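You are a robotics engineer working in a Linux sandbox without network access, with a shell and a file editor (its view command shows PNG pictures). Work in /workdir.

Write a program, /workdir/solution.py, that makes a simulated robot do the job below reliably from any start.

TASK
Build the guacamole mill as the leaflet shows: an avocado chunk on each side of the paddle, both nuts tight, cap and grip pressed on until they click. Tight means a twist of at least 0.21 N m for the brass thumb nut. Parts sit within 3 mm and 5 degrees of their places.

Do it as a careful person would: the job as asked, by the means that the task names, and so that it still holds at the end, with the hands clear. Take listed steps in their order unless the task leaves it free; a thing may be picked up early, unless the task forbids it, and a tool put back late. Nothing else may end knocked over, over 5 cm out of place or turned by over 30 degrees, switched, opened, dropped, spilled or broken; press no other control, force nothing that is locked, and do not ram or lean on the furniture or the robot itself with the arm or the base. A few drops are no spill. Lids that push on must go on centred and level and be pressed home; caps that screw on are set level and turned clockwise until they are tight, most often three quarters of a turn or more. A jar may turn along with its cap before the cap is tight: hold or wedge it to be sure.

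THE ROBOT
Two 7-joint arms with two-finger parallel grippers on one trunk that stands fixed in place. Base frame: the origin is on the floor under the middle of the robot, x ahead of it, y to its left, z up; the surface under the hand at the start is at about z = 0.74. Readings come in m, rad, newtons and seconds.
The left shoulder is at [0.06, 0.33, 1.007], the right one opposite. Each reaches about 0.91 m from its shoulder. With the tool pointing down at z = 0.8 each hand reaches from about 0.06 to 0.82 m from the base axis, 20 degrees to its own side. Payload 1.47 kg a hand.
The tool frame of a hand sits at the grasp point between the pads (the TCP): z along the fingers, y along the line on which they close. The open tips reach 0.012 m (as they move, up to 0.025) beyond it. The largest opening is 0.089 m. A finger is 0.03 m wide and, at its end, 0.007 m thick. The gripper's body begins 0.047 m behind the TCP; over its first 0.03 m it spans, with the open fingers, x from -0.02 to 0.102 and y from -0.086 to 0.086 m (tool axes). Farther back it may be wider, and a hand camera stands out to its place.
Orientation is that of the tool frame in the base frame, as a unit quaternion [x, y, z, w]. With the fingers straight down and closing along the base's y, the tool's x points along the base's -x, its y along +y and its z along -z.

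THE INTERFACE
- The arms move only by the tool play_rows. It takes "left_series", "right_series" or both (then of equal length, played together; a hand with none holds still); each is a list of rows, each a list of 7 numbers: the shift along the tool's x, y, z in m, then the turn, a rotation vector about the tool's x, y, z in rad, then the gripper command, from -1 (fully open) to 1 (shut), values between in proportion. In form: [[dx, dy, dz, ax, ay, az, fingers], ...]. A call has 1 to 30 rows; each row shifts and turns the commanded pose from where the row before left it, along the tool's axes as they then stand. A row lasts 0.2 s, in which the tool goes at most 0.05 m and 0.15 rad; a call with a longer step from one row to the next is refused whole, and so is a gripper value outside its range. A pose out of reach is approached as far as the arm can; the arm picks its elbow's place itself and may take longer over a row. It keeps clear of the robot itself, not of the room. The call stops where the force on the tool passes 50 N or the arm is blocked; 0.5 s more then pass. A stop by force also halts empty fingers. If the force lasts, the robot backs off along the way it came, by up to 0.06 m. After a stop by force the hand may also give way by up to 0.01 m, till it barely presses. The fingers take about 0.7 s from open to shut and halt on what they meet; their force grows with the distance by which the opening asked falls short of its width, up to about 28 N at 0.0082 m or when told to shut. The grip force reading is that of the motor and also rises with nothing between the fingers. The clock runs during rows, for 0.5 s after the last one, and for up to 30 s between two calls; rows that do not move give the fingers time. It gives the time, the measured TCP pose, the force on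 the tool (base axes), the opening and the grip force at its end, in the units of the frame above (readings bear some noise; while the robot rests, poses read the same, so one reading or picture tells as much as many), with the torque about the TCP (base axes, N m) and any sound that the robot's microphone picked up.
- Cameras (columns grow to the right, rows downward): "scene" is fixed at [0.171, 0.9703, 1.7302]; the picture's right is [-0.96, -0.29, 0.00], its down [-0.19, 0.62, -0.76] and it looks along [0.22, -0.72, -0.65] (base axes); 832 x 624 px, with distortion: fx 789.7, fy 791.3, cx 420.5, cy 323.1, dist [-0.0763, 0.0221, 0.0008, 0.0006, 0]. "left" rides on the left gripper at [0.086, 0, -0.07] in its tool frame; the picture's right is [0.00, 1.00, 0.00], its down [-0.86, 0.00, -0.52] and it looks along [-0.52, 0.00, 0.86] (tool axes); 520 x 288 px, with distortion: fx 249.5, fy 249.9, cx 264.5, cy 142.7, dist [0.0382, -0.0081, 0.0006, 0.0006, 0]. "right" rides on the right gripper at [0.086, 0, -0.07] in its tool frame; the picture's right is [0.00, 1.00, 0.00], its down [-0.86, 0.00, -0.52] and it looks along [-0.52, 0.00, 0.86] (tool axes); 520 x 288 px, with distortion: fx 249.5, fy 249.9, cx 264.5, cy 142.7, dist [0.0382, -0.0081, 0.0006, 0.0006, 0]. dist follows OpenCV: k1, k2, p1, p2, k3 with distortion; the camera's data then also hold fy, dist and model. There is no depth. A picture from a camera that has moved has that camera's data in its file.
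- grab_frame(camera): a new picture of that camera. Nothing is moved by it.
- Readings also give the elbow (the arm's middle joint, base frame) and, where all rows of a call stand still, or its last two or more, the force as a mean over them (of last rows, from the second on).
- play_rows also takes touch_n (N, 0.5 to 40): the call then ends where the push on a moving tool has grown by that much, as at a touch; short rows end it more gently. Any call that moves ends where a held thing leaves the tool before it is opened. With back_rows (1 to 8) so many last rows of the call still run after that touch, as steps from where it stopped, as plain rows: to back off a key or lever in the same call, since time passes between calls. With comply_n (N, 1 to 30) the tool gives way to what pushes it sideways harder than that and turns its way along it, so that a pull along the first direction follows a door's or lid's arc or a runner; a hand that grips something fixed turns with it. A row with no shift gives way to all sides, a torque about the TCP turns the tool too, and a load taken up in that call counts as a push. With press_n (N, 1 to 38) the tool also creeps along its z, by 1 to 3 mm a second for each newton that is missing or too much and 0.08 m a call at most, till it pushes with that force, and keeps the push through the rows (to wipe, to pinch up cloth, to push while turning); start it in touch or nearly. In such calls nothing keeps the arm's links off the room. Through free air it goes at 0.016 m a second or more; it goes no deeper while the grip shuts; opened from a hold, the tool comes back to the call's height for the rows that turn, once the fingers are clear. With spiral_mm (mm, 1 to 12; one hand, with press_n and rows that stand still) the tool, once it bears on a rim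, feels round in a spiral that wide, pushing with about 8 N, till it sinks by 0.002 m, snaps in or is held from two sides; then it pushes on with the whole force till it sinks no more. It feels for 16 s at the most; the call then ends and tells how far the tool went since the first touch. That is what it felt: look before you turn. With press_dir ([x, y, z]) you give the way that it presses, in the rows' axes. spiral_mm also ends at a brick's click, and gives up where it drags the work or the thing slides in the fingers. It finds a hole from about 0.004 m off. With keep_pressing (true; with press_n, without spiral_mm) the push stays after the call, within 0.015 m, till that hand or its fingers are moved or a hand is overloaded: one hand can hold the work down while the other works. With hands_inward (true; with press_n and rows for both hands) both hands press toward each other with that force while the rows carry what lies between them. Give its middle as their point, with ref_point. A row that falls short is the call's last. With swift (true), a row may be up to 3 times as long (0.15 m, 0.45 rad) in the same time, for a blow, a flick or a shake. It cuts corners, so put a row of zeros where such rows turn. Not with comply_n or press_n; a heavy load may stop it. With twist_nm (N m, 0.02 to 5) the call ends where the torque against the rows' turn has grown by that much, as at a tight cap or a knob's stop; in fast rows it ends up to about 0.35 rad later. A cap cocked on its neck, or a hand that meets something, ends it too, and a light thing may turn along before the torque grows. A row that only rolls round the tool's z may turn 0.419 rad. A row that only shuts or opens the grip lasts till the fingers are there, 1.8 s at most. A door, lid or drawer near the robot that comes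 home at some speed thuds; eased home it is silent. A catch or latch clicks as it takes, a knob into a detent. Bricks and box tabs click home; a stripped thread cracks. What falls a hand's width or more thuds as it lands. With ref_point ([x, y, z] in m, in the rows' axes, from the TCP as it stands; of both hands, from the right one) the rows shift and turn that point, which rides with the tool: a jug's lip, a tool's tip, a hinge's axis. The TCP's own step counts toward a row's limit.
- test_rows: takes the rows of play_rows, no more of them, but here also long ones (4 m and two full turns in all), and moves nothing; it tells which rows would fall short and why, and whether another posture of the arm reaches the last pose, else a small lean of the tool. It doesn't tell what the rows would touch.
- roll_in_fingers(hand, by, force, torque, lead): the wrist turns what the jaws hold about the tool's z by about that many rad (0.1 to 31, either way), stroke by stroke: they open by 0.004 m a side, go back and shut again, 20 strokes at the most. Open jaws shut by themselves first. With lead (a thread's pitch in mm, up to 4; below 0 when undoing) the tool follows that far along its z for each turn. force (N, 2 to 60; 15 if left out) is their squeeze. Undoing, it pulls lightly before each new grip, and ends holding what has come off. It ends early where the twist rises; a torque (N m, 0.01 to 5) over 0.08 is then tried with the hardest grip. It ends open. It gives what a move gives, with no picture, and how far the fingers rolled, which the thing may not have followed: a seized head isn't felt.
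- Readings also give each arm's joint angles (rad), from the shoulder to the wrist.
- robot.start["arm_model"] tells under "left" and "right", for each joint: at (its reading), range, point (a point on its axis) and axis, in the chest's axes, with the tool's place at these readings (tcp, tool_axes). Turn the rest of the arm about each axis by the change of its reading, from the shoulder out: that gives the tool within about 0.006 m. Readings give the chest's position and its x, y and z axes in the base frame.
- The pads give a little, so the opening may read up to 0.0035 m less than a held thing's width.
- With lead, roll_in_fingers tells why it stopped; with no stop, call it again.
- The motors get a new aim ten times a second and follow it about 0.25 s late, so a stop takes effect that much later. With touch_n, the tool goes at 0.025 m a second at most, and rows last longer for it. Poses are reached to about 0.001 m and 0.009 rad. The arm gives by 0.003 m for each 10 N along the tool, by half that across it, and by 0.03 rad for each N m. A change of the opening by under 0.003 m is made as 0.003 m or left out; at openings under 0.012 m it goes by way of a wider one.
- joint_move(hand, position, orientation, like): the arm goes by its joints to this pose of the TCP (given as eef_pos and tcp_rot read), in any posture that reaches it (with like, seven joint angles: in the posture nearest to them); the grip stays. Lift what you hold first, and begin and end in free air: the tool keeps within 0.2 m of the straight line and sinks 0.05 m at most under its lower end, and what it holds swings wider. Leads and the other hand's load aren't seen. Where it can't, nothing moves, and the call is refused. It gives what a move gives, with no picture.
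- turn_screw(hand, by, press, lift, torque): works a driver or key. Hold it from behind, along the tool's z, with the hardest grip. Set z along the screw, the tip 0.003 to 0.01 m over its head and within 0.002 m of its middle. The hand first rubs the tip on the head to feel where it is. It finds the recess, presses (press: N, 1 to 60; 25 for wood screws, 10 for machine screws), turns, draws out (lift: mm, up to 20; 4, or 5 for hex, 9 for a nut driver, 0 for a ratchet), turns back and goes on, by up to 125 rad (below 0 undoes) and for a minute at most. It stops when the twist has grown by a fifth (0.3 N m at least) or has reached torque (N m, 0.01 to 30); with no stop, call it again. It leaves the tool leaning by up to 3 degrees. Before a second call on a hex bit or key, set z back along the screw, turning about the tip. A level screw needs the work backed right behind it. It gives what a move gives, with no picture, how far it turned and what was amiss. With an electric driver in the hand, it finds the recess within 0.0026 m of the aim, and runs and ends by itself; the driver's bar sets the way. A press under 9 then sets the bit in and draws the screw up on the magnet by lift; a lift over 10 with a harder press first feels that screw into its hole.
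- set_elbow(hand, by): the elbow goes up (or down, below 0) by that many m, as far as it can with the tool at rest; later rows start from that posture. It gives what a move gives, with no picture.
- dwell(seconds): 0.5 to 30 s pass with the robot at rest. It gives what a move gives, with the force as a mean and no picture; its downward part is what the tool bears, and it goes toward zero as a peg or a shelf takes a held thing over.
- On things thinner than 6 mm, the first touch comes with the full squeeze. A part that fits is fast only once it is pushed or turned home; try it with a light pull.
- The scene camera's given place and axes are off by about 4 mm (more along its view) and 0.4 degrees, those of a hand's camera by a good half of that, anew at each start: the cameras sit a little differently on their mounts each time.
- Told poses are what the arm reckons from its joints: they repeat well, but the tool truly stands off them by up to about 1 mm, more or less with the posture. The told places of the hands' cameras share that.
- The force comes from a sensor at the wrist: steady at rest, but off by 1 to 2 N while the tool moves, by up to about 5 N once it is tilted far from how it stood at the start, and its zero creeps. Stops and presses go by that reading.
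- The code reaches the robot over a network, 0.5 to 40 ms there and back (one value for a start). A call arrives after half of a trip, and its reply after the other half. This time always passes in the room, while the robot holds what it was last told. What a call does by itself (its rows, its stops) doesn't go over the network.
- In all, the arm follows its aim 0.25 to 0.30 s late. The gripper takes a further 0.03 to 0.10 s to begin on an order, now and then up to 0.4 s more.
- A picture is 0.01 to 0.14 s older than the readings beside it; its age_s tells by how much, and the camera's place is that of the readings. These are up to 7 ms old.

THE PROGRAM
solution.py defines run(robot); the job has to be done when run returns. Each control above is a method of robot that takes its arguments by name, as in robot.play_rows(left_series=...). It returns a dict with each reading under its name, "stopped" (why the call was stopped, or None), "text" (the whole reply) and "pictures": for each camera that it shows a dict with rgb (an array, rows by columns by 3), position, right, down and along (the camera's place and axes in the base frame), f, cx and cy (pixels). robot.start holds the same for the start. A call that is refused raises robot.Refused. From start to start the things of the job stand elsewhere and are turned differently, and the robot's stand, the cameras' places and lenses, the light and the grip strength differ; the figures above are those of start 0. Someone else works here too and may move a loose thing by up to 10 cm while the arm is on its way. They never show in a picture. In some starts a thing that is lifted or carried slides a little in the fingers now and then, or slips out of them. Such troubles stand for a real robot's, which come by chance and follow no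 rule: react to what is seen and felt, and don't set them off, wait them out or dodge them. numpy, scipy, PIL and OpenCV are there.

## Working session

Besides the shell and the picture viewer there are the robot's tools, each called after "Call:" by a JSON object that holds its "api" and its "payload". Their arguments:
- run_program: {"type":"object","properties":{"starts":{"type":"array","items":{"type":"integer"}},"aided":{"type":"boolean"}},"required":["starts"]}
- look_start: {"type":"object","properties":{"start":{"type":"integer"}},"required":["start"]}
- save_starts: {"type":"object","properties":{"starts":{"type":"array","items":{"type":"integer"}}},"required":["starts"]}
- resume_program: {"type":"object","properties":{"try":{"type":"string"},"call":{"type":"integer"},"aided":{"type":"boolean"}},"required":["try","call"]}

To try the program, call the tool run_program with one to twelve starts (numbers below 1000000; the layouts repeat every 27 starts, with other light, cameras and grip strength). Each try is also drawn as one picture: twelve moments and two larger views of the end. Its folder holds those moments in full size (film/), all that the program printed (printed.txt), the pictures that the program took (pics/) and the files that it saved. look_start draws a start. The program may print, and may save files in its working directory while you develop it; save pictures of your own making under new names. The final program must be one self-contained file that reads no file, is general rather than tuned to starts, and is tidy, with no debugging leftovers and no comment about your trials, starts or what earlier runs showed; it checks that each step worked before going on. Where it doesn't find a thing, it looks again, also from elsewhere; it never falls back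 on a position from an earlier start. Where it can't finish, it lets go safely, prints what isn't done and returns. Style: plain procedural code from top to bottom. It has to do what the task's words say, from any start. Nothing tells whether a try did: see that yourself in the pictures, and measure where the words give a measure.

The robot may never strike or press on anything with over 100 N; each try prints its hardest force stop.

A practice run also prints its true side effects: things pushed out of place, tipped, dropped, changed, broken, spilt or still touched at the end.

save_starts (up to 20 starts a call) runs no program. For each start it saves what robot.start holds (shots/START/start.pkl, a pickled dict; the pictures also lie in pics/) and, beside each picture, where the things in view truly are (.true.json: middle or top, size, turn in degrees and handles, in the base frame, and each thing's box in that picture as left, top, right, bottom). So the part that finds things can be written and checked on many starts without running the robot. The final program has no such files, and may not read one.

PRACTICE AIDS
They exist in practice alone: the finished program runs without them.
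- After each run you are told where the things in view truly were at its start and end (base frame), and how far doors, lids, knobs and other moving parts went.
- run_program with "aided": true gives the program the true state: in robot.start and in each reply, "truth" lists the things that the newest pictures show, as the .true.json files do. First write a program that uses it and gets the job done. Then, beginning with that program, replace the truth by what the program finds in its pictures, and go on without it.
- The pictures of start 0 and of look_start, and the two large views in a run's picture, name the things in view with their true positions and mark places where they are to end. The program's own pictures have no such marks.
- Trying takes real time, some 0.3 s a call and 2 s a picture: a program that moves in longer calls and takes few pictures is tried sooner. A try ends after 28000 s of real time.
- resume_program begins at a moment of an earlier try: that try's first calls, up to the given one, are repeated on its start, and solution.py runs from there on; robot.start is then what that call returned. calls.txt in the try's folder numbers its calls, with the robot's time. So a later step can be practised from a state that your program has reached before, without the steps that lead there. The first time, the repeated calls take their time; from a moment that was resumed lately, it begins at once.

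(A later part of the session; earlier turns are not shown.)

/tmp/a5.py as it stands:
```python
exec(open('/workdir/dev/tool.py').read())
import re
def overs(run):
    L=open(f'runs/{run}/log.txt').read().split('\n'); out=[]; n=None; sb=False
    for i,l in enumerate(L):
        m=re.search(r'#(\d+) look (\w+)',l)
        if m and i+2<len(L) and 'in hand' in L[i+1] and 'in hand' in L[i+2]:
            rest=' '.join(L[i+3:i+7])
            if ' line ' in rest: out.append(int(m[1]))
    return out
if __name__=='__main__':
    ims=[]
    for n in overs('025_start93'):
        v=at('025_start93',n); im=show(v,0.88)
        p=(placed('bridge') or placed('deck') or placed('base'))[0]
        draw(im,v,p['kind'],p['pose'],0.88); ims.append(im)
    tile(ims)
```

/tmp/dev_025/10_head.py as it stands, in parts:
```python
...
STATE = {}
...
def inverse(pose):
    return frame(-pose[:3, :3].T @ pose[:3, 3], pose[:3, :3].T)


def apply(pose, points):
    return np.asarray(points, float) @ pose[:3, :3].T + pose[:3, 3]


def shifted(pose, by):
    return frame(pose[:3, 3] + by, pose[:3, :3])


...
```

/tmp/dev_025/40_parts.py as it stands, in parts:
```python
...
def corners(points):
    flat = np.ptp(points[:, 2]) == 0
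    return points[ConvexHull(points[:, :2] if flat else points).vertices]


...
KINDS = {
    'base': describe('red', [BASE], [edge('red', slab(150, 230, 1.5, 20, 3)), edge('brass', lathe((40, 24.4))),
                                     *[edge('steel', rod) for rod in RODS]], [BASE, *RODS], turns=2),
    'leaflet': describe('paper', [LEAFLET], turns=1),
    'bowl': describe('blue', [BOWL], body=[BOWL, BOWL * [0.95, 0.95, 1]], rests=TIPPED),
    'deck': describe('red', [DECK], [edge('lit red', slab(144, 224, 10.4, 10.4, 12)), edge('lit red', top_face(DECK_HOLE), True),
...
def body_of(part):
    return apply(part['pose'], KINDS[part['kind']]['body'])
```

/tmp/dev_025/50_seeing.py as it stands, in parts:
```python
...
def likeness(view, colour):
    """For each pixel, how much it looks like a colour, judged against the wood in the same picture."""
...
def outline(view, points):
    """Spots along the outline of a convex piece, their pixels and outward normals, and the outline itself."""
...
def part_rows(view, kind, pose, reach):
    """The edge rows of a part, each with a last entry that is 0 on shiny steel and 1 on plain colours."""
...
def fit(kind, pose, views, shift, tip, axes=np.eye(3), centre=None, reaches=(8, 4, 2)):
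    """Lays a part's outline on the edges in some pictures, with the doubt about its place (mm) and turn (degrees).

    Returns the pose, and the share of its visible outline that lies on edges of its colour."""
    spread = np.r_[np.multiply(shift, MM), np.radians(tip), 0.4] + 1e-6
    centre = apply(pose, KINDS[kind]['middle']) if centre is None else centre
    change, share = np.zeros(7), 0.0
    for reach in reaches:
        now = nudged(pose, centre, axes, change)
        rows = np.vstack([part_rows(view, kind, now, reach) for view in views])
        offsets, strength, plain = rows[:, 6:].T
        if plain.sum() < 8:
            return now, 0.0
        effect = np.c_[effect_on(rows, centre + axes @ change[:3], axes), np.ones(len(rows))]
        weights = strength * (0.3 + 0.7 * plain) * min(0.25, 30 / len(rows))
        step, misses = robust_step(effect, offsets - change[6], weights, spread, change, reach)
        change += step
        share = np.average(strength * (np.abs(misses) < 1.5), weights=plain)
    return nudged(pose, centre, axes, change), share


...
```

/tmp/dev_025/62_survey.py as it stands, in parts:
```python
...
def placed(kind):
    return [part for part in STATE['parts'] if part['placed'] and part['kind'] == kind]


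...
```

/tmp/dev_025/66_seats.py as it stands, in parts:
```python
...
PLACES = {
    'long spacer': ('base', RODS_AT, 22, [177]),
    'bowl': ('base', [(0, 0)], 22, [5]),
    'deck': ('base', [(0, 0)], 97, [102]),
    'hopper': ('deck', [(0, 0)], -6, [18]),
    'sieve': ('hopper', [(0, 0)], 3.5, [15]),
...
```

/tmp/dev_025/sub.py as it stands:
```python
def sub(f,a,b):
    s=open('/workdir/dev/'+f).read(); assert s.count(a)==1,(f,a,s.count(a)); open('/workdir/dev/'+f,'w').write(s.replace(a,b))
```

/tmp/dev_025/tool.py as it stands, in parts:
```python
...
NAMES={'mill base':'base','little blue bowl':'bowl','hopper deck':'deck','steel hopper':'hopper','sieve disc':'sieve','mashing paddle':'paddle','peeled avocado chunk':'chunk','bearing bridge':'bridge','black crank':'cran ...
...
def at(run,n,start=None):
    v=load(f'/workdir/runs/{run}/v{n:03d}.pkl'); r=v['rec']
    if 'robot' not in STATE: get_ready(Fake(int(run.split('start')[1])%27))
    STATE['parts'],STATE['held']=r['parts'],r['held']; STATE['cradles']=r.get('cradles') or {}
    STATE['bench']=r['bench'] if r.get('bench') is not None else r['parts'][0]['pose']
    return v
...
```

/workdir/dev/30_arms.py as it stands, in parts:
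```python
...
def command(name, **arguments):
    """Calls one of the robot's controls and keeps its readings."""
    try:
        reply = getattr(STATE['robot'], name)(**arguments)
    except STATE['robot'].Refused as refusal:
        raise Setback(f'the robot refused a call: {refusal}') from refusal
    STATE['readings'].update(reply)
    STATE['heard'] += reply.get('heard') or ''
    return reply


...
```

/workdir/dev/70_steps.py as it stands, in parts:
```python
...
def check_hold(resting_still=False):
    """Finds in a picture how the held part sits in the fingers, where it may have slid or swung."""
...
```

View /workdir/m.png

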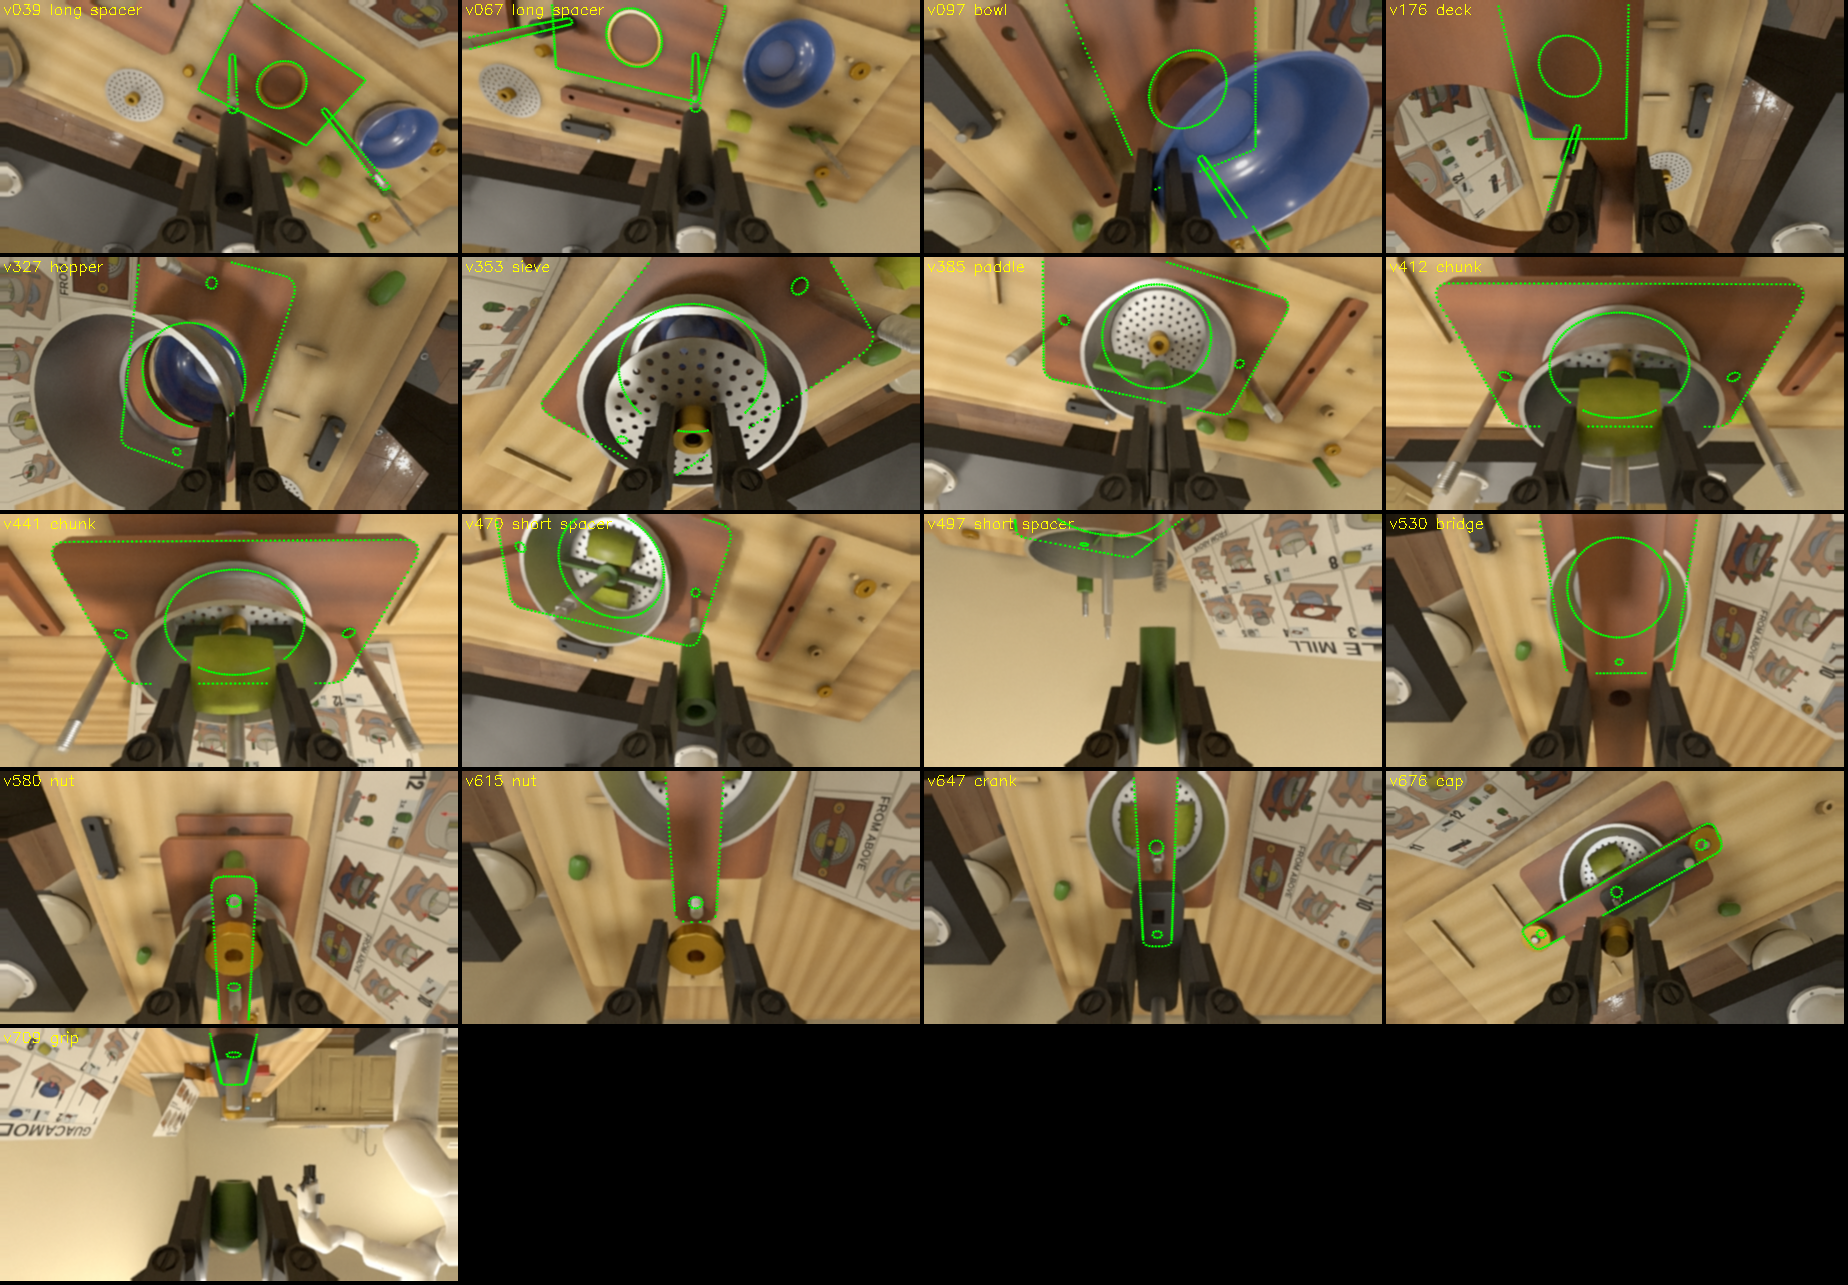

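```bash
cd /workdir; cat > /tmp/e1.py <<'E'
exec(open('/workdir/dev/sub.py').read())
sub('/workdir/dev/50_seeing.py', """        rows = np.vstack([part_rows(view, kind, now, reach) for view in views])
        offsets, strength, plain""", """        rows = np.vstack([part_rows(view, view.get('kind', kind), now @ view.get('offset', np.eye(4)), reach) for view in views])
        offsets, strength, plain""")
E
cat dev/sub.py; python3 /tmp/e1.py; cat > /tmp/a6.py <<'E'
__name__='x'
exec(open('/tmp/a5.py').read())
import sys
def exposed(part, view):
    order = ['base', *PLACES]
    above = [body_of(other) for other in STATE['parts'] if other['placed'] and other['kind'] in order[order.index(part['kind']) + 1:]
             and other['kind'] not in ('paddle', 'sieve')]
    H=STATE['held']
    above += [apply(view['tool']@H['pose'], KINDS[H['part']['kind']]['body'])] if H else []
    return {**view, 'hidden': [outline(view, corners(p))[3] for p in above]}
def mill_views(view):
    base=placed('base')[0]
    parts=[p for k in (('deck','hopper','bridge') if placed('deck') else ('base','bowl')) for p in placed(k)]
    return [{**exposed(p,view),'kind':p['kind'],'offset':inverse(base['pose'])@p['pose']} for p in parts]
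A=[]
for run in sys.argv[1:]:
    for n in overs(run):
        v=at(run,n); H=STATE['held']; kind=H['part']['kind']
        if 'place' not in H['seat'] and not H['seat']['catches']: continue
        likeness(v,'red')
        STATE['readings']={}; 
        import types
        _l=look; look=lambda h:v
        s0=check_hold(); look=_l
        base=placed('base')[0]; V=mill_views(v)
        cnt=sum(int(part_rows(w,w['kind'],base['pose']@w['offset'],3)[:,8].sum()) for w in V)
        res=[]
        for zd in (0.1,1.0):
            pose,share=fit('base',base['pose'],V,(1.5,1.5,zd),(.01,.01,.4),centre=H['seat']['pose'][:3,3],reaches=(5,3,2))
            res.append(pose@inverse(base['pose']))
        off=[fit('base',shifted(base['pose'],d),V,(1.5,1.5,.1),(.01,.01,.4),reaches=(5,3,2))[1] for d in ([0.02,0.01,0],[0,-0.03,0],[-.03,0,0])]
        T=[t for t in v['rec']['truth'] if t['name'] in NAMES]
        hp=v['tool']@H['pose']; b=KINDS[kind]['body']; c=apply(hp,(b.min(0)+b.max(0))/2)
        C=[t for t in T if NAMES[t['name']]==kind]
        if not C: continue
        eh=(np.array(min(C,key=lambda t:np.linalg.norm(c-t['centre']))['centre'])-c)[:2]*1000
        em=[[(np.array(t['centre'])-apply(ch,p['pose'][:3,3]))[:2]*1000 for p in STATE['parts'] if p['placed'] and p['kind'] in (('deck','hopper','sieve','paddle','bridge') if placed('deck') else ('base','bowl')) for t in T if NAMES[t['name']]==p['kind']] for ch in [np.eye(4)]+res]
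        if not em[0]: continue
        e=[eh-np.mean(m,0) for m in em]
        print('%-13s %4d %-12s hold %.2f n %3d share %.2f moved %s  err before %s after %s zfree %s dz %.1f'%(run,n,kind,s0,cnt,share,np.round(off,2),e[0].round(1),e[1].round(1),e[2].round(1),res[1][2,3]*1000))
E
python3 /tmp/a6.py 025_start113 025_start93 > /tmp/a6a.txt 2>&1 & python3 /tmp/a6.py 023_start65 023_start68 023_start57 025_start84 > /tmp/a6b.txt 2>&1; wait; cat /tmp/a6a.txt /tmp/a6b.txt
```

```text
def sub(f,a,b):
    s=open('/workdir/dev/'+f).read(); assert s.count(a)==1,(f,a,s.count(a)); open('/workdir/dev/'+f,'w').write(s.replace(a,b))
025_start113    39 long spacer  hold 0.66 n 151 share 0.91 moved [0.01 0.33 0.11]  err before [-1.8 -0.8] after [-2.3 -1.2] zfree [-2.5 -0.9] dz -1.1
025_start113    71 long spacer  hold 0.64 n 190 share 0.91 moved [0.   0.34 0.29]  err before [-1.5 -1. ] after [-1.3 -1.6] zfree [-1.3 -1.8] dz -0.4
025_start113   119 long spacer  hold 0.63 n 193 share 0.91 moved [0.01 0.36 0.3 ]  err before [-1.2 -1. ] after [-0.4 -1.6] zfree [-0.4 -1.7] dz -0.4
025_start113   151 bowl         hold 0.60 n 109 share 0.71 moved [0.03 0.41 0.02]  err before [1.3 0.1] after [1.4 0.3] zfree [1.1 0. ] dz -0.9
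025_start113   207 deck         hold 0.75 n   0 share 0.00 moved [0. 0. 0.]  err before [ 0.4 -0.4] after [ 0.4 -0.4] zfree [ 0.4 -0.4] dz -0.0
025_start113   234 hopper       hold 0.70 n 152 share 0.34 moved [0.02 0.24 0.07]  err before [1.1 0.4] after [0.6 0.1] zfree [0.6 0. ] dz 0.1
025_start113   280 sieve        hold 0.80 n 525 share 0.40 moved [0.02 0.38 0.01]  err before [0.9 0.2] after [5.  3.1] zfree [5.  3.1] dz 0.2
025_start113   316 paddle       hold 0.79 n 573 share 0.03 moved [0.   0.01 0.  ]  err before [-0.1 -0.9] after [-0.2 -0.2] zfree [-0.2 -0.1] dz -0.1
025_start113   343 chunk        hold 0.67 n 525 share 0.00 moved [0.01 0.01 0.2 ]  err before [-0.8 -0.8] after [-0.9 -0.4] zfree [-0.9 -0.3] dz -0.0
025_start113   377 chunk        hold 0.74 n 538 share 0.08 moved [0.   0.   0.04]  err before [ 0.  -0.5] after [-0. -0.] zfree [-0.  -0.2] dz -1.3
025_start113   406 short spacer hold 0.79 n 333 share 0.59 moved [0.   0.38 0.24]  err before [-1.3 -1.2] after [ 1.9 -2.4] zfree [ 1.8 -2.5] dz 0.3
025_start113   432 short spacer hold 0.95 n 248 share 0.00 moved [0.02 0.43 0.  ]  err before [-0.4 -1.3] after [0.8 0.2] zfree [0.5 0.1] dz -0.6
025_start113   461 bridge       hold 0.51 n 247 share 0.00 moved [0.53 0.   0.43]  err before [ 0.5 -2.8] after [ 0.5 -2.8] zfree [ 0.5 -2.8] dz 0.0
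025_start113   591 bridge       hold 0.52 n 258 share 0.00 moved [0.53 0.   0.45]  err before [-0.5 -2.5] after [-0.5 -2.5] zfree [-0.5 -2.5] dz 0.0
025_start113   723 bridge       hold 0.43 n 207 share 0.00 moved [0.   0.   0.36]  err before [ 0.3 -4.6] after [ 6.3 -4.4] zfree [ 6.1 -4.5] dz -0.7
025_start113   919 bridge       hold 0.57 n 263 share 0.00 moved [0.43 0.   0.  ]  err before [-0.3 -2.4] after [-0.3 -2.4] zfree [-0.3 -2.4] dz 0.0
025_start113  1076 bridge       hold 0.54 n 262 share 0.00 moved [0.51 0.   0.44]  err before [-0.7 -2.2] after [-0.7 -2.2] zfree [-0.7 -2.2] dz 0.0
025_start113  1251 bridge       hold 0.56 n 250 share 0.00 moved [0.44 0.   0.  ]  err before [ 0.2 -1.2] after [ 0.2 -1.2] zfree [ 0.2 -1.2] dz 0.0
025_start93     39 long spacer  hold 0.63 n 217 share 0.95 moved [0.02 0.37 0.26]  err before [-0.9 -0.5] after [-0.6 -0.8] zfree [-0.7 -0.9] dz -0.1
025_start93     67 long spacer  hold 0.65 n 175 share 0.84 moved [0.03 0.25 0.18]  err before [-0.5  0.3] after [-1.4  0.2] zfree [-1.6  0.4] dz -0.7
025_start93     97 bowl         hold 0.56 n  95 share 0.84 moved [0.01 0.55 0.01]  err before [-2.1  0.7] after [-2.3  1.3] zfree [-2.1  1. ] dz -0.6
025_start93    176 deck         hold 0.81 n   0 share 0.00 moved [0. 0. 0.]  err before [-0.7  0.3] after [-0.7  0.3] zfree [-0.7  0.3] dz -0.0
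025_start93    327 hopper       hold 0.37 n 112 share 0.35 moved [0.02 0.4  0.01]  err before [-0.3 -0.1] after [-0.3  0.3] zfree [-0.3  0.3] dz 0.1
025_start93    353 sieve        hold 0.81 n 502 share 0.39 moved [0.02 0.37 0.01]  err before [ 0.3 -0.7] after [5.5 1.6] zfree [5.4 1.6] dz 0.2
025_start93    385 paddle       hold 0.78 n 534 share 0.27 moved [0.01 0.21 0.01]  err before [1.1 1. ] after [0.9 0.7] zfree [1.  0.6] dz -0.7
025_start93    412 chunk        hold 0.58 n 527 share 0.04 moved [0.01 0.01 0.2 ]  err before [-0.7  1.4] after [-0.   1.3] zfree [-0.1  1.2] dz -0.4
025_start93    441 chunk        hold 0.77 n 528 share 0.05 moved [0.   0.01 0.08]  err before [ 0.4 -0.8] after [ 0.8 -0.4] zfree [ 0.8 -0.5] dz -0.5
025_start93    470 short spacer hold 0.87 n 464 share 0.04 moved [0.   0.03 0.01]  err before [-0.1  0.2] after [-0.1 -0.4] zfree [-0.1 -0.4] dz 0.0
025_start93    497 short spacer hold 0.99 n 222 share 0.00 moved [0. 0. 0.]  err before [-0.5  0.4] after [-0.5  0.4] zfree [-0.5  0.4] dz 0.0
025_start93    530 bridge       hold 0.67 n 260 share 0.00 moved [0.52 0.   0.45]  err before [-0.3 -0.9] after [-0.3 -0.9] zfree [-0.3 -0.9] dz 0.0
025_start93    580 nut          hold 0.72 n 233 share 0.40 moved [0.01 0.06 0.44]  err before [-1.1 -0.8] after [ 0.2 -0.1] zfree [ 0.3 -0.1] dz -0.3
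025_start93    615 nut          hold 1.00 n 291 share 0.00 moved [0.   0.   0.21]  err before [-0.7 -1.1] after [-0.5 -1.1] zfree [-0.4 -1.1] dz -0.0
025_start93    647 crank        hold 0.68 n 439 share 0.00 moved [0.13 0.   0.  ]  err before [-0.4 -1.1] after [-0.5 -1.1] zfree [-0.5 -1.1] dz -0.0
025_start93    676 cap          hold 0.77 n 419 share 0.46 moved [0.   0.45 0.14]  err before [-1.5 -0.7] after [ 3.9 -0.5] zfree [ 3.9 -0.6] dz 0.2
025_start93    709 grip         hold 0.72 n  66 share 0.00 moved [0. 0. 0.]  err before [-0.1 -1.5] after [-0.1 -1.5] zfree [-0.1 -1.5] dz 0.0
023_start65     37 long spacer  hold 0.53 n 193 share 0.88 moved [0.02 0.33 0.31]  err before [0.9 0.8] after [0.6 0.4] zfree [0.6 0.3] dz -0.3
023_start65     66 long spacer  hold 0.60 n 179 share 0.89 moved [0.03 0.28 0.19]  err before [0.5 1. ] after [-1.   1.3] zfree [-1.1  1.4] dz -0.6
023_start65    108 bowl         hold 0.52 n 109 share 0.82 moved [0.03 0.4  0.01]  err before [2.  0.8] after [1.5 0.7] zfree [1.5 0.7] dz -0.1
023_start65    143 deck         hold 0.70 n   0 share 0.00 moved [0. 0. 0.]  err before [ 0.3 -0. ] after [ 0.3 -0. ] zfree [ 0.3 -0. ] dz -0.0
023_start65    186 hopper       hold 0.40 n 113 share 0.02 moved [0.   0.   0.06]  err before [-0.  -0.9] after [ 0.2 -0.9] zfree [-0.9 -1.2] dz -0.3
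023_start65    212 sieve        hold 0.71 n 490 share 0.40 moved [0.01 0.38 0.01]  err before [1.2 0. ] after [4.3 0.8] zfree [4.3 0.8] dz 0.1
023_start65    242 paddle       hold 0.76 n 526 share 0.27 moved [0.   0.23 0.  ]  err before [0.8 0.6] after [ 0.5 -0.5] zfree [ 0.6 -0.8] dz -0.6
023_start65    269 chunk        hold 0.76 n 503 share 0.09 moved [0.   0.01 0.09]  err before [-0.7 -0.8] after [-0.4 -1.4] zfree [-0.3 -1.4] dz -0.4
023_start65    298 chunk        hold 0.61 n 507 share 0.08 moved [0.01 0.01 0.03]  err before [ 0.3 -0.6] after [ 0.4 -0.8] zfree [ 0.5 -0.7] dz -0.5
023_start65    332 short spacer hold 0.84 n 390 share 0.58 moved [0.   0.32 0.22]  err before [-0.6  0.2] after [-0.4 -0.6] zfree [-0.4 -0.6] dz -0.1
023_start65    358 short spacer hold 0.89 n 437 share 0.13 moved [0.  0.1 0. ]  err before [-0.6 -0.9] after [-0.2 -1.4] zfree [-0.2 -1.3] dz -0.0
023_start65    425 bridge       hold 0.45 n 258 share 0.00 moved [0.47 0.   0.02]  err before [0.1 0.2] after [0.1 0.2] zfree [0.1 0.2] dz 0.0
023_start65    462 nut          hold 0.58 n 228 share 0.40 moved [0.01 0.05 0.42]  err before [-0.   0.9] after [ 0.1 -0.6] zfree [ 0.  -0.6] dz -0.0
023_start65    518 nut          hold 0.98 n 250 share 0.00 moved [0.   0.   0.22]  err before [0.2 1.3] after [0.1 1.7] zfree [0.1 1.7] dz -0.1
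023_start65    551 crank        hold 0.40 n 439 share 0.00 moved [0.14 0.   0.  ]  err before [ 0.4 -0.9] after [ 0.4 -0.9] zfree [ 0.4 -0.9] dz 0.0
023_start65    667 crank        hold 0.39 n 314 share 0.00 moved [0.3  0.   0.28]  err before [ 1. -3.] after [ 1. -3.] zfree [ 1. -3.] dz 0.0
023_start68     38 long spacer  hold 0.60 n 217 share 0.96 moved [0.01 0.38 0.26]  err before [0.3 0.1] after [ 0.2 -0.1] zfree [ 0.2 -0.1] dz -0.0
023_start68     65 long spacer  hold 0.82 n   0 share 0.00 moved [0. 0. 0.]  err before [-1.  -0.4] after [-1.  -0.4] zfree [-1.  -0.4] dz 0.0
023_start68    102 bowl         hold 0.54 n  90 share 0.84 moved [0.03 0.6  0.01]  err before [-1.7 -0.1] after [-2.   0.6] zfree [-1.8 -0. ] dz -0.9
023_start68    136 deck         hold 0.77 n   0 share 0.00 moved [0. 0. 0.]  err before [ 0.1 -0.3] after [ 0.1 -0.3] zfree [ 0.1 -0.3] dz 0.0
023_start68    163 hopper       hold 0.41 n 118 share 0.09 moved [0.   0.01 0.06]  err before [-1.   0.1] after [-1.4 -0.9] zfree [-1.3 -0.7] dz -0.4
023_start68    189 sieve        hold 0.79 n 500 share 0.41 moved [0.01 0.37 0.01]  err before [ 0.2 -0.3] after [4.  1.1] zfree [4.  1.1] dz 0.2
023_start68    220 paddle       hold 0.82 n 566 share 0.04 moved [0.02 0.01 0.01]  err before [0.1 0.3] after [ 0.5 -0.5] zfree [ 0.5 -0.6] dz -0.5
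023_start68    247 chunk        hold 0.79 n 526 share 0.07 moved [0.   0.   0.05]  err before [-1.1 -1.3] after [-0.4 -2. ] zfree [-0.4 -1.8] dz -0.5
023_start68    276 chunk        hold 0.51 n 515 share 0.08 moved [0.01 0.03 0.25]  err before [-0.9 -0.1] after [-0.7 -0.4] zfree [-0.7 -0.5] dz -0.6
023_start68    304 short spacer hold 0.71 n 559 share 0.34 moved [0.   0.03 0.25]  err before [-0.9 -0.6] after [-0.1 -2.9] zfree [-0.1 -2.9] dz 0.1
023_start68    330 short spacer hold 0.85 n 394 share 0.59 moved [0.   0.38 0.23]  err before [-1.4 -0.1] after [-0.7 -0.9] zfree [-0.7 -0.9] dz -0.1
023_start68    457 bridge       hold 0.54 n 252 share 0.00 moved [0.48 0.   0.51]  err before [-0.9 -3.1] after [-0.9 -3.1] zfree [-0.9 -3.1] dz 0.0
023_start68    572 bridge       hold 0.58 n 253 share 0.00 moved [0.47 0.   0.52]  err before [-1.1 -1.5] after [-1.1 -1.5] zfree [-1.1 -1.5] dz 0.0
023_start68    617 nut          hold 0.83 n 232 share 0.42 moved [0.01 0.06 0.44]  err before [-1.5 -2.4] after [-0.4 -1.3] zfree [-0.3 -1.4] dz -0.3
023_start68    687 nut          hold 0.74 n 418 share 0.41 moved [0.15 0.25 0.1 ]  err before [ 2.7 -4.2] after [ 2.8 -2.3] zfree [ 2.7 -2.2] dz -0.2
023_start57     39 long spacer  hold 0.61 n 222 share 0.88 moved [0.01 0.38 0.26]  err before [-0.5 -0. ] after [-0.3 -0.3] zfree [-0.4 -0.5] dz -0.5
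023_start57     73 long spacer  hold 0.90 n   0 share 0.00 moved [0. 0. 0.]  err before [0.5 0.4] after [0.5 0.4] zfree [0.5 0.4] dz 0.0
023_start57    109 bowl         hold 0.54 n  98 share 0.95 moved [0.02 0.5  0.02]  err before [-1.   1.5] after [-1.1  1.6] zfree [-1.2  1.4] dz 0.8
023_start57    144 deck         hold 0.76 n   0 share 0.00 moved [0. 0. 0.]  err before [ 0.5 -0.1] after [ 0.5 -0.1] zfree [ 0.5 -0.1] dz 0.0
023_start57    170 hopper       hold 0.46 n 134 share 0.10 moved [0.09 0.   0.08]  err before [ 0.3 -1.9] after [ 0.8 -1.2] zfree [ 0.8 -1.2] dz -0.1
023_start57    196 sieve        hold 0.74 n 498 share 0.39 moved [0.02 0.45 0.01]  err before [0.9 0.2] after [0.2 1.4] zfree [0.2 1.4] dz -0.1
023_start57    228 paddle       hold 0.86 n 535 share 0.40 moved [0.02 0.34 0.  ]  err before [ 0.6 -0.4] after [1.2 1.1] zfree [1.2 1.1] dz -0.2
023_start57    255 chunk        hold 0.84 n 500 share 0.10 moved [0.01 0.01 0.06]  err before [-0.3 -0.2] after [0.  0.3] zfree [-0.4  0.7] dz -0.6
023_start57    283 chunk        hold 0.82 n 506 share 0.12 moved [0.01 0.02 0.  ]  err before [-0.2 -0.1] after [-0.1  1.7] zfree [-0.1  1.7] dz -0.3
023_start57    312 short spacer hold 0.86 n 502 share 0.17 moved [0.01 0.14 0.  ]  err before [-0.4  0.1] after [-0.1  0.9] zfree [-0.1  0.9] dz 0.0
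025_start84     40 long spacer  hold 0.64 n 189 share 0.89 moved [0.03 0.27 0.14]  err before [-0.   0.8] after [-0.5  1.2] zfree [-0.6  1.4] dz -0.7
025_start84    104 long spacer  hold 0.25 n   0 share 0.00 moved [0. 0. 0.]  err before [-29.9 -25.8] after [-29.9 -25.8] zfree [-29.9 -25.8] dz -0.0
025_start84    193 long spacer  hold 0.77 n  47 share 0.00 moved [0. 0. 0.]  err before [  4.4 -88.5] after [  4.4 -88.5] zfree [  4.4 -88.5] dz -0.0
025_start84    251 long spacer  hold 0.79 n  48 share 0.00 moved [0. 0. 0.]  err before [ 12.1 -93.5] after [ 12.1 -93.5] zfree [ 12.1 -93.5] dz -0.0Traceback (most recent call last):
  File "/tmp/e1.py", line 2, in <module>
    sub('/workdir/dev/50_seeing.py', """        rows = np.vstack([part_rows(view, kind, now, reach) for view in views])
    ~~~^^^^^^^^^^^^^^^^^^^^^^^^^^^^^^^^^^^^^^^^^^^^^^^^^^^^^^^^^^^^^^^^^^^^^^^^^^^^^^^^^^^^^^^^^^^^^^^^^^^^^^^^^^^^^^^^
            offsets, strength, plain""", """        rows = np.vstack([part_rows(view, view.get('kind', kind), now @ view.get('offset', np.eye(4)), reach) for view in views])
            ^^^^^^^^^^^^^^^^^^^^^^^^^^^^^^^^^^^^^^^^^^^^^^^^^^^^^^^^^^^^^^^^^^^^^^^^^^^^^^^^^^^^^^^^^^^^^^^^^^^^^^^^^^^^^^^^^^^^^^^^^^^^^^^^^^^^^^^^^^^^^^^^^^^^^^^^^^^^^^^^^
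            offsets, strength, plain""")
            ^^^^^^^^^^^^^^^^^^^^^^^^^^^^
  File "<string>", line 2, in sub
FileNotFoundError: [Errno 2] No such file or directory: '/workdir/dev//workdir/dev/50_seeing.py'
```

```bash
cd /workdir; sed -i "s#'/workdir/dev/50_seeing.py'#'50_seeing.py'#" /tmp/e1.py; python3 /tmp/e1.py; python3 /tmp/a6.py 025_start113 025_start93 > /tmp/a6a.txt 2>&1 & python3 /tmp/a6.py 023_start65 023_start68 023_start57 > /tmp/a6b.txt 2>&1; wait; cat /tmp/a6a.txt /tmp/a6b.txt | grep -v 'long spacer\| deck \| bowl ' | sed 's/02._start//; s/  */ /g' | sort -k3,3 -s
```

```text
113 461 bridge hold 0.51 n 247 share 0.98 moved [0.06 0.26 0.08] err before [ 0.5 -2.8] after [ 0. -1.7] zfree [-0. -2.5] dz -2.4
113 591 bridge hold 0.52 n 258 share 0.98 moved [0.06 0.25 0.06] err before [-0.5 -2.5] after [-0.8 -1.8] zfree [-0.8 -2.6] dz -2.4
113 723 bridge hold 0.43 n 207 share 0.98 moved [0.02 0.14 0.02] err before [ 0.3 -4.6] after [ 0.4 -4.7] zfree [ 0.2 -4.8] dz -1.9
113 919 bridge hold 0.57 n 263 share 0.92 moved [0.08 0.22 0.12] err before [-0.3 -2.4] after [-0.2 -2.2] zfree [-0.2 -1.7] dz -2.3
113 1076 bridge hold 0.54 n 262 share 0.97 moved [0.04 0.25 0.06] err before [-0.7 -2.2] after [-0.7 -1.9] zfree [-0.8 -2.4] dz -1.7
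113 1251 bridge hold 0.56 n 250 share 0.92 moved [0.08 0.24 0.09] err before [ 0.2 -1.2] after [-0.1 -1.7] zfree [-0.1 -1.3] dz -2.4
93 530 bridge hold 0.67 n 260 share 0.97 moved [0.06 0.28 0.02] err before [-0.3 -0.9] after [ 0.6 -1.4] zfree [ 0.6 -2. ] dz -1.5
65 425 bridge hold 0.45 n 258 share 0.70 moved [0.01 0.12 0.01] err before [0.1 0.2] after [ 0.6 -0.6] zfree [ 0.7 -0.1] dz -1.4
68 457 bridge hold 0.54 n 252 share 0.97 moved [0.02 0.29 0.06] err before [-0.9 -3.1] after [-0.9 -3.3] zfree [-0.9 -3.3] dz -1.7
68 572 bridge hold 0.58 n 253 share 0.96 moved [0.03 0.29 0.03] err before [-1.1 -1.5] after [-0.5 -1.7] zfree [-0.4 -2.1] dz -1.7
93 676 cap hold 0.77 n 419 share 0.59 moved [0.04 0.25 0.08] err before [-1.5 -0.7] after [-0.2 0. ] zfree [-0.3 0.1] dz -1.4
113 343 chunk hold 0.67 n 525 share 0.62 moved [0.07 0.11 0.11] err before [-0.8 -0.8] after [-0.7 -0.4] zfree [-1.7 -0. ] dz -2.2
113 377 chunk hold 0.74 n 538 share 0.60 moved [0.05 0.09 0.07] err before [ 0. -0.5] after [-0.2 0.1] zfree [0.3 0.5] dz -1.7
93 412 chunk hold 0.58 n 527 share 0.61 moved [0.06 0.08 0.14] err before [-0.7 1.4] after [-0.2 0.8] zfree [-0.6 0.8] dz -0.8
93 441 chunk hold 0.77 n 528 share 0.59 moved [0.03 0.07 0.09] err before [ 0.4 -0.8] after [ 0.8 -0.9] zfree [ 1.3 -1. ] dz -0.9
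65 269 chunk hold 0.76 n 503 share 0.61 moved [0.04 0.08 0.08] err before [-0.7 -0.8] after [ 0.4 -0.8] zfree [ 0.6 -0.8] dz -0.3
65 298 chunk hold 0.61 n 507 share 0.60 moved [0.08 0.09 0.13] err before [ 0.3 -0.6] after [ 0.2 -0.3] zfree [ 0.1 -0.3] dz -0.4
68 247 chunk hold 0.79 n 526 share 0.60 moved [0.04 0.08 0.09] err before [-1.1 -1.3] after [-0.3 -1.3] zfree [ 0.1 -1.3] dz -0.7
68 276 chunk hold 0.51 n 515 share 0.60 moved [0.07 0.1 0.14] err before [-0.9 -0.1] after [-1.1 -0. ] zfree [-1.3 -0. ] dz -0.3
57 255 chunk hold 0.84 n 500 share 0.63 moved [0.05 0.08 0.08] err before [-0.3 -0.2] after [-0.2 -0.4] zfree [ 0.3 -0.1] dz -0.8
57 283 chunk hold 0.82 n 506 share 0.57 moved [0.1 0.09 0.13] err before [-0.2 -0.1] after [-0.5 0.7] zfree [-0.6 0.7] dz -0.3
93 647 crank hold 0.68 n 439 share 0.77 moved [0.09 0.26 0.07] err before [-0.4 -1.1] after [ 0.7 -0.2] zfree [ 1.1 -0.8] dz -1.9
65 551 crank hold 0.40 n 439 share 0.77 moved [0.07 0.26 0.05] err before [ 0.4 -0.9] after [ 0.7 -0.6] zfree [ 0.8 -1. ] dz -1.5
65 667 crank hold 0.39 n 314 share 0.53 moved [0.02 0.16 0.02] err before [ 1. -3.] after [ 0.8 -1.3] zfree [ 0.7 -0.8] dz -1.2
93 709 grip hold 0.72 n 66 share 0.01 moved [0. 0.11 0.01] err before [-0.1 -1.5] after [-0.6 -1.5] zfree [-0.6 -1.5] dz 0.1
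113 234 hopper hold 0.70 n 152 share 0.37 moved [0.18 0.22 0.15] err before [1.1 0.4] after [2.7 0.1] zfree [2.9 0.2] dz 0.3
93 327 hopper hold 0.37 n 112 share 0.88 moved [0.02 0.38 0.14] err before [-0.3 -0.1] after [-0.5 0.2] zfree [-0.5 0.2] dz 0.0
65 186 hopper hold 0.40 n 113 share 0.88 moved [0.03 0.34 0.32] err before [-0. -0.9] after [-0.2 -1.1] zfree [-0.2 -1.2] dz -0.3
68 163 hopper hold 0.41 n 118 share 0.88 moved [0.02 0.35 0.3 ] err before [-1. 0.1] after [-1.1 -0.1] zfree [-1. -0.2] dz -0.3
57 170 hopper hold 0.46 n 134 share 0.65 moved [0.03 0.1 0.15] err before [ 0.3 -1.9] after [ 0.6 -1.7] zfree [ 0.5 -1.8] dz 0.4
93 580 nut hold 0.72 n 233 share 0.56 moved [0.06 0.37 0.08] err before [-1.1 -0.8] after [-0.8 -0.2] zfree [-0.8 0.2] dz 0.8
93 615 nut hold 1.00 n 291 share 0.58 moved [0.04 0.21 0.09] err before [-0.7 -1.1] after [0.2 0.6] zfree [0.5 0.1] dz -1.3
65 462 nut hold 0.58 n 228 share 0.58 moved [0.06 0.28 0.09] err before [-0. 0.9] after [-0.2 0.6] zfree [-0.1 0.5] dz -0.1
65 518 nut hold 0.98 n 250 share 0.69 moved [0.03 0.18 0.09] err before [0.2 1.3] after [0.2 2.1] zfree [0.4 1.2] dz -1.6
68 617 nut hold 0.83 n 232 share 0.57 moved [0.05 0.33 0.09] err before [-1.5 -2.4] after [-1.1 -0.6] zfree [-1.1 -0.5] dz 0.1
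68 687 nut hold 0.74 n 418 share 0.68 moved [0.04 0.29 0.12] err before [ 2.7 -4.2] after [ 2.2 -2.6] zfree [ 2.3 -2.9] dz 0.6
113 316 paddle hold 0.79 n 573 share 0.49 moved [0.07 0.09 0.16] err before [-0.1 -0.9] after [-0.3 -0.3] zfree [-0.7 -0.3] dz -1.5
93 385 paddle hold 0.78 n 534 share 0.41 moved [0.03 0.07 0.15] err before [1.1 1. ] after [1.1 0.2] zfree [1. 0.2] dz -0.5
65 242 paddle hold 0.76 n 526 share 0.39 moved [0.05 0.07 0.11] err before [0.8 0.6] after [1.1 0.1] zfree [ 0.9 -0. ] dz -0.7
68 220 paddle hold 0.82 n 566 share 0.43 moved [0.07 0.08 0.15] err before [0.1 0.3] after [ 0.4 -0.3] zfree [ 0.2 -0.3] dz -0.5
57 228 paddle hold 0.86 n 535 share 0.62 moved [0.08 0.09 0.14] err before [ 0.6 -0.4] after [0.8 0.4] zfree [0.8 0.4] dz -0.3
113 406 short spacer hold 0.79 n 333 share 0.70 moved [0.11 0.17 0.11] err before [-1.3 -1.2] after [-1.4 0.1] zfree [-1.3 -0.5] dz -0.9
113 432 short spacer hold 0.95 n 248 share 0.70 moved [0.03 0.06 0.05] err before [-0.4 -1.3] after [ 0.4 -0.6] zfree [-1.2 -0.6] dz -1.9
93 470 short spacer hold 0.87 n 464 share 0.56 moved [0.04 0.07 0.11] err before [-0.1 0.2] after [ 0.8 -1.1] zfree [-0.3 -0.5] dz -1.6
93 497 short spacer hold 0.99 n 222 share 0.06 moved [0.02 0.06 0. ] err before [-0.5 0.4] after [0.2 0.7] zfree [0.2 0.6] dz -0.5
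65 332 short spacer hold 0.84 n 390 share 0.55 moved [0.13 0.09 0.1 ] err before [-0.6 0.2] after [-0.5 0.6] zfree [-0.5 -0.5] dz -1.4
65 358 short spacer hold 0.89 n 437 share 0.57 moved [0.06 0.07 0.08] err before [-0.6 -0.9] after [ 0.5 -1. ] zfree [-0.2 -0.9] dz -1.1
68 304 short spacer hold 0.71 n 559 share 0.54 moved [0.07 0.08 0.15] err before [-0.9 -0.6] after [-1. -0.9] zfree [-1.6 -0.1] dz -1.8
68 330 short spacer hold 0.85 n 394 share 0.63 moved [0.13 0.15 0.11] err before [-1.4 -0.1] after [-0.9 -0. ] zfree [-0.9 -0.5] dz -0.9
57 312 short spacer hold 0.86 n 502 share 0.61 moved [0.06 0.09 0.13] err before [-0.4 0.1] after [ 0.5 -0.2] zfree [-0.2 0.4] dz -2.1
113 280 sieve hold 0.80 n 525 share 0.65 moved [0.06 0.12 0.03] err before [0.9 0.2] after [0.3 0.5] zfree [0.3 0.5] dz 0.2
93 353 sieve hold 0.81 n 502 share 0.70 moved [0.03 0.12 0.06] err before [ 0.3 -0.7] after [ 0.4 -0.4] zfree [ 0.4 -0.3] dz -0.6
65 212 sieve hold 0.71 n 490 share 0.70 moved [0.05 0.09 0.04] err before [1.2 0. ] after [ 0.7 -0.3] zfree [0.7 0. ] dz -1.2
68 189 sieve hold 0.79 n 500 share 0.70 moved [0.05 0.11 0.04] err before [ 0.2 -0.3] after [ 0.2 -0.2] zfree [ 0.1 -0.1] dz -0.5
57 196 sieve hold 0.74 n 498 share 0.66 moved [0.05 0.07 0.06] err before [0.9 0.2] after [0.5 0.2] zfree [0.4 0.8] dz -2.7
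```

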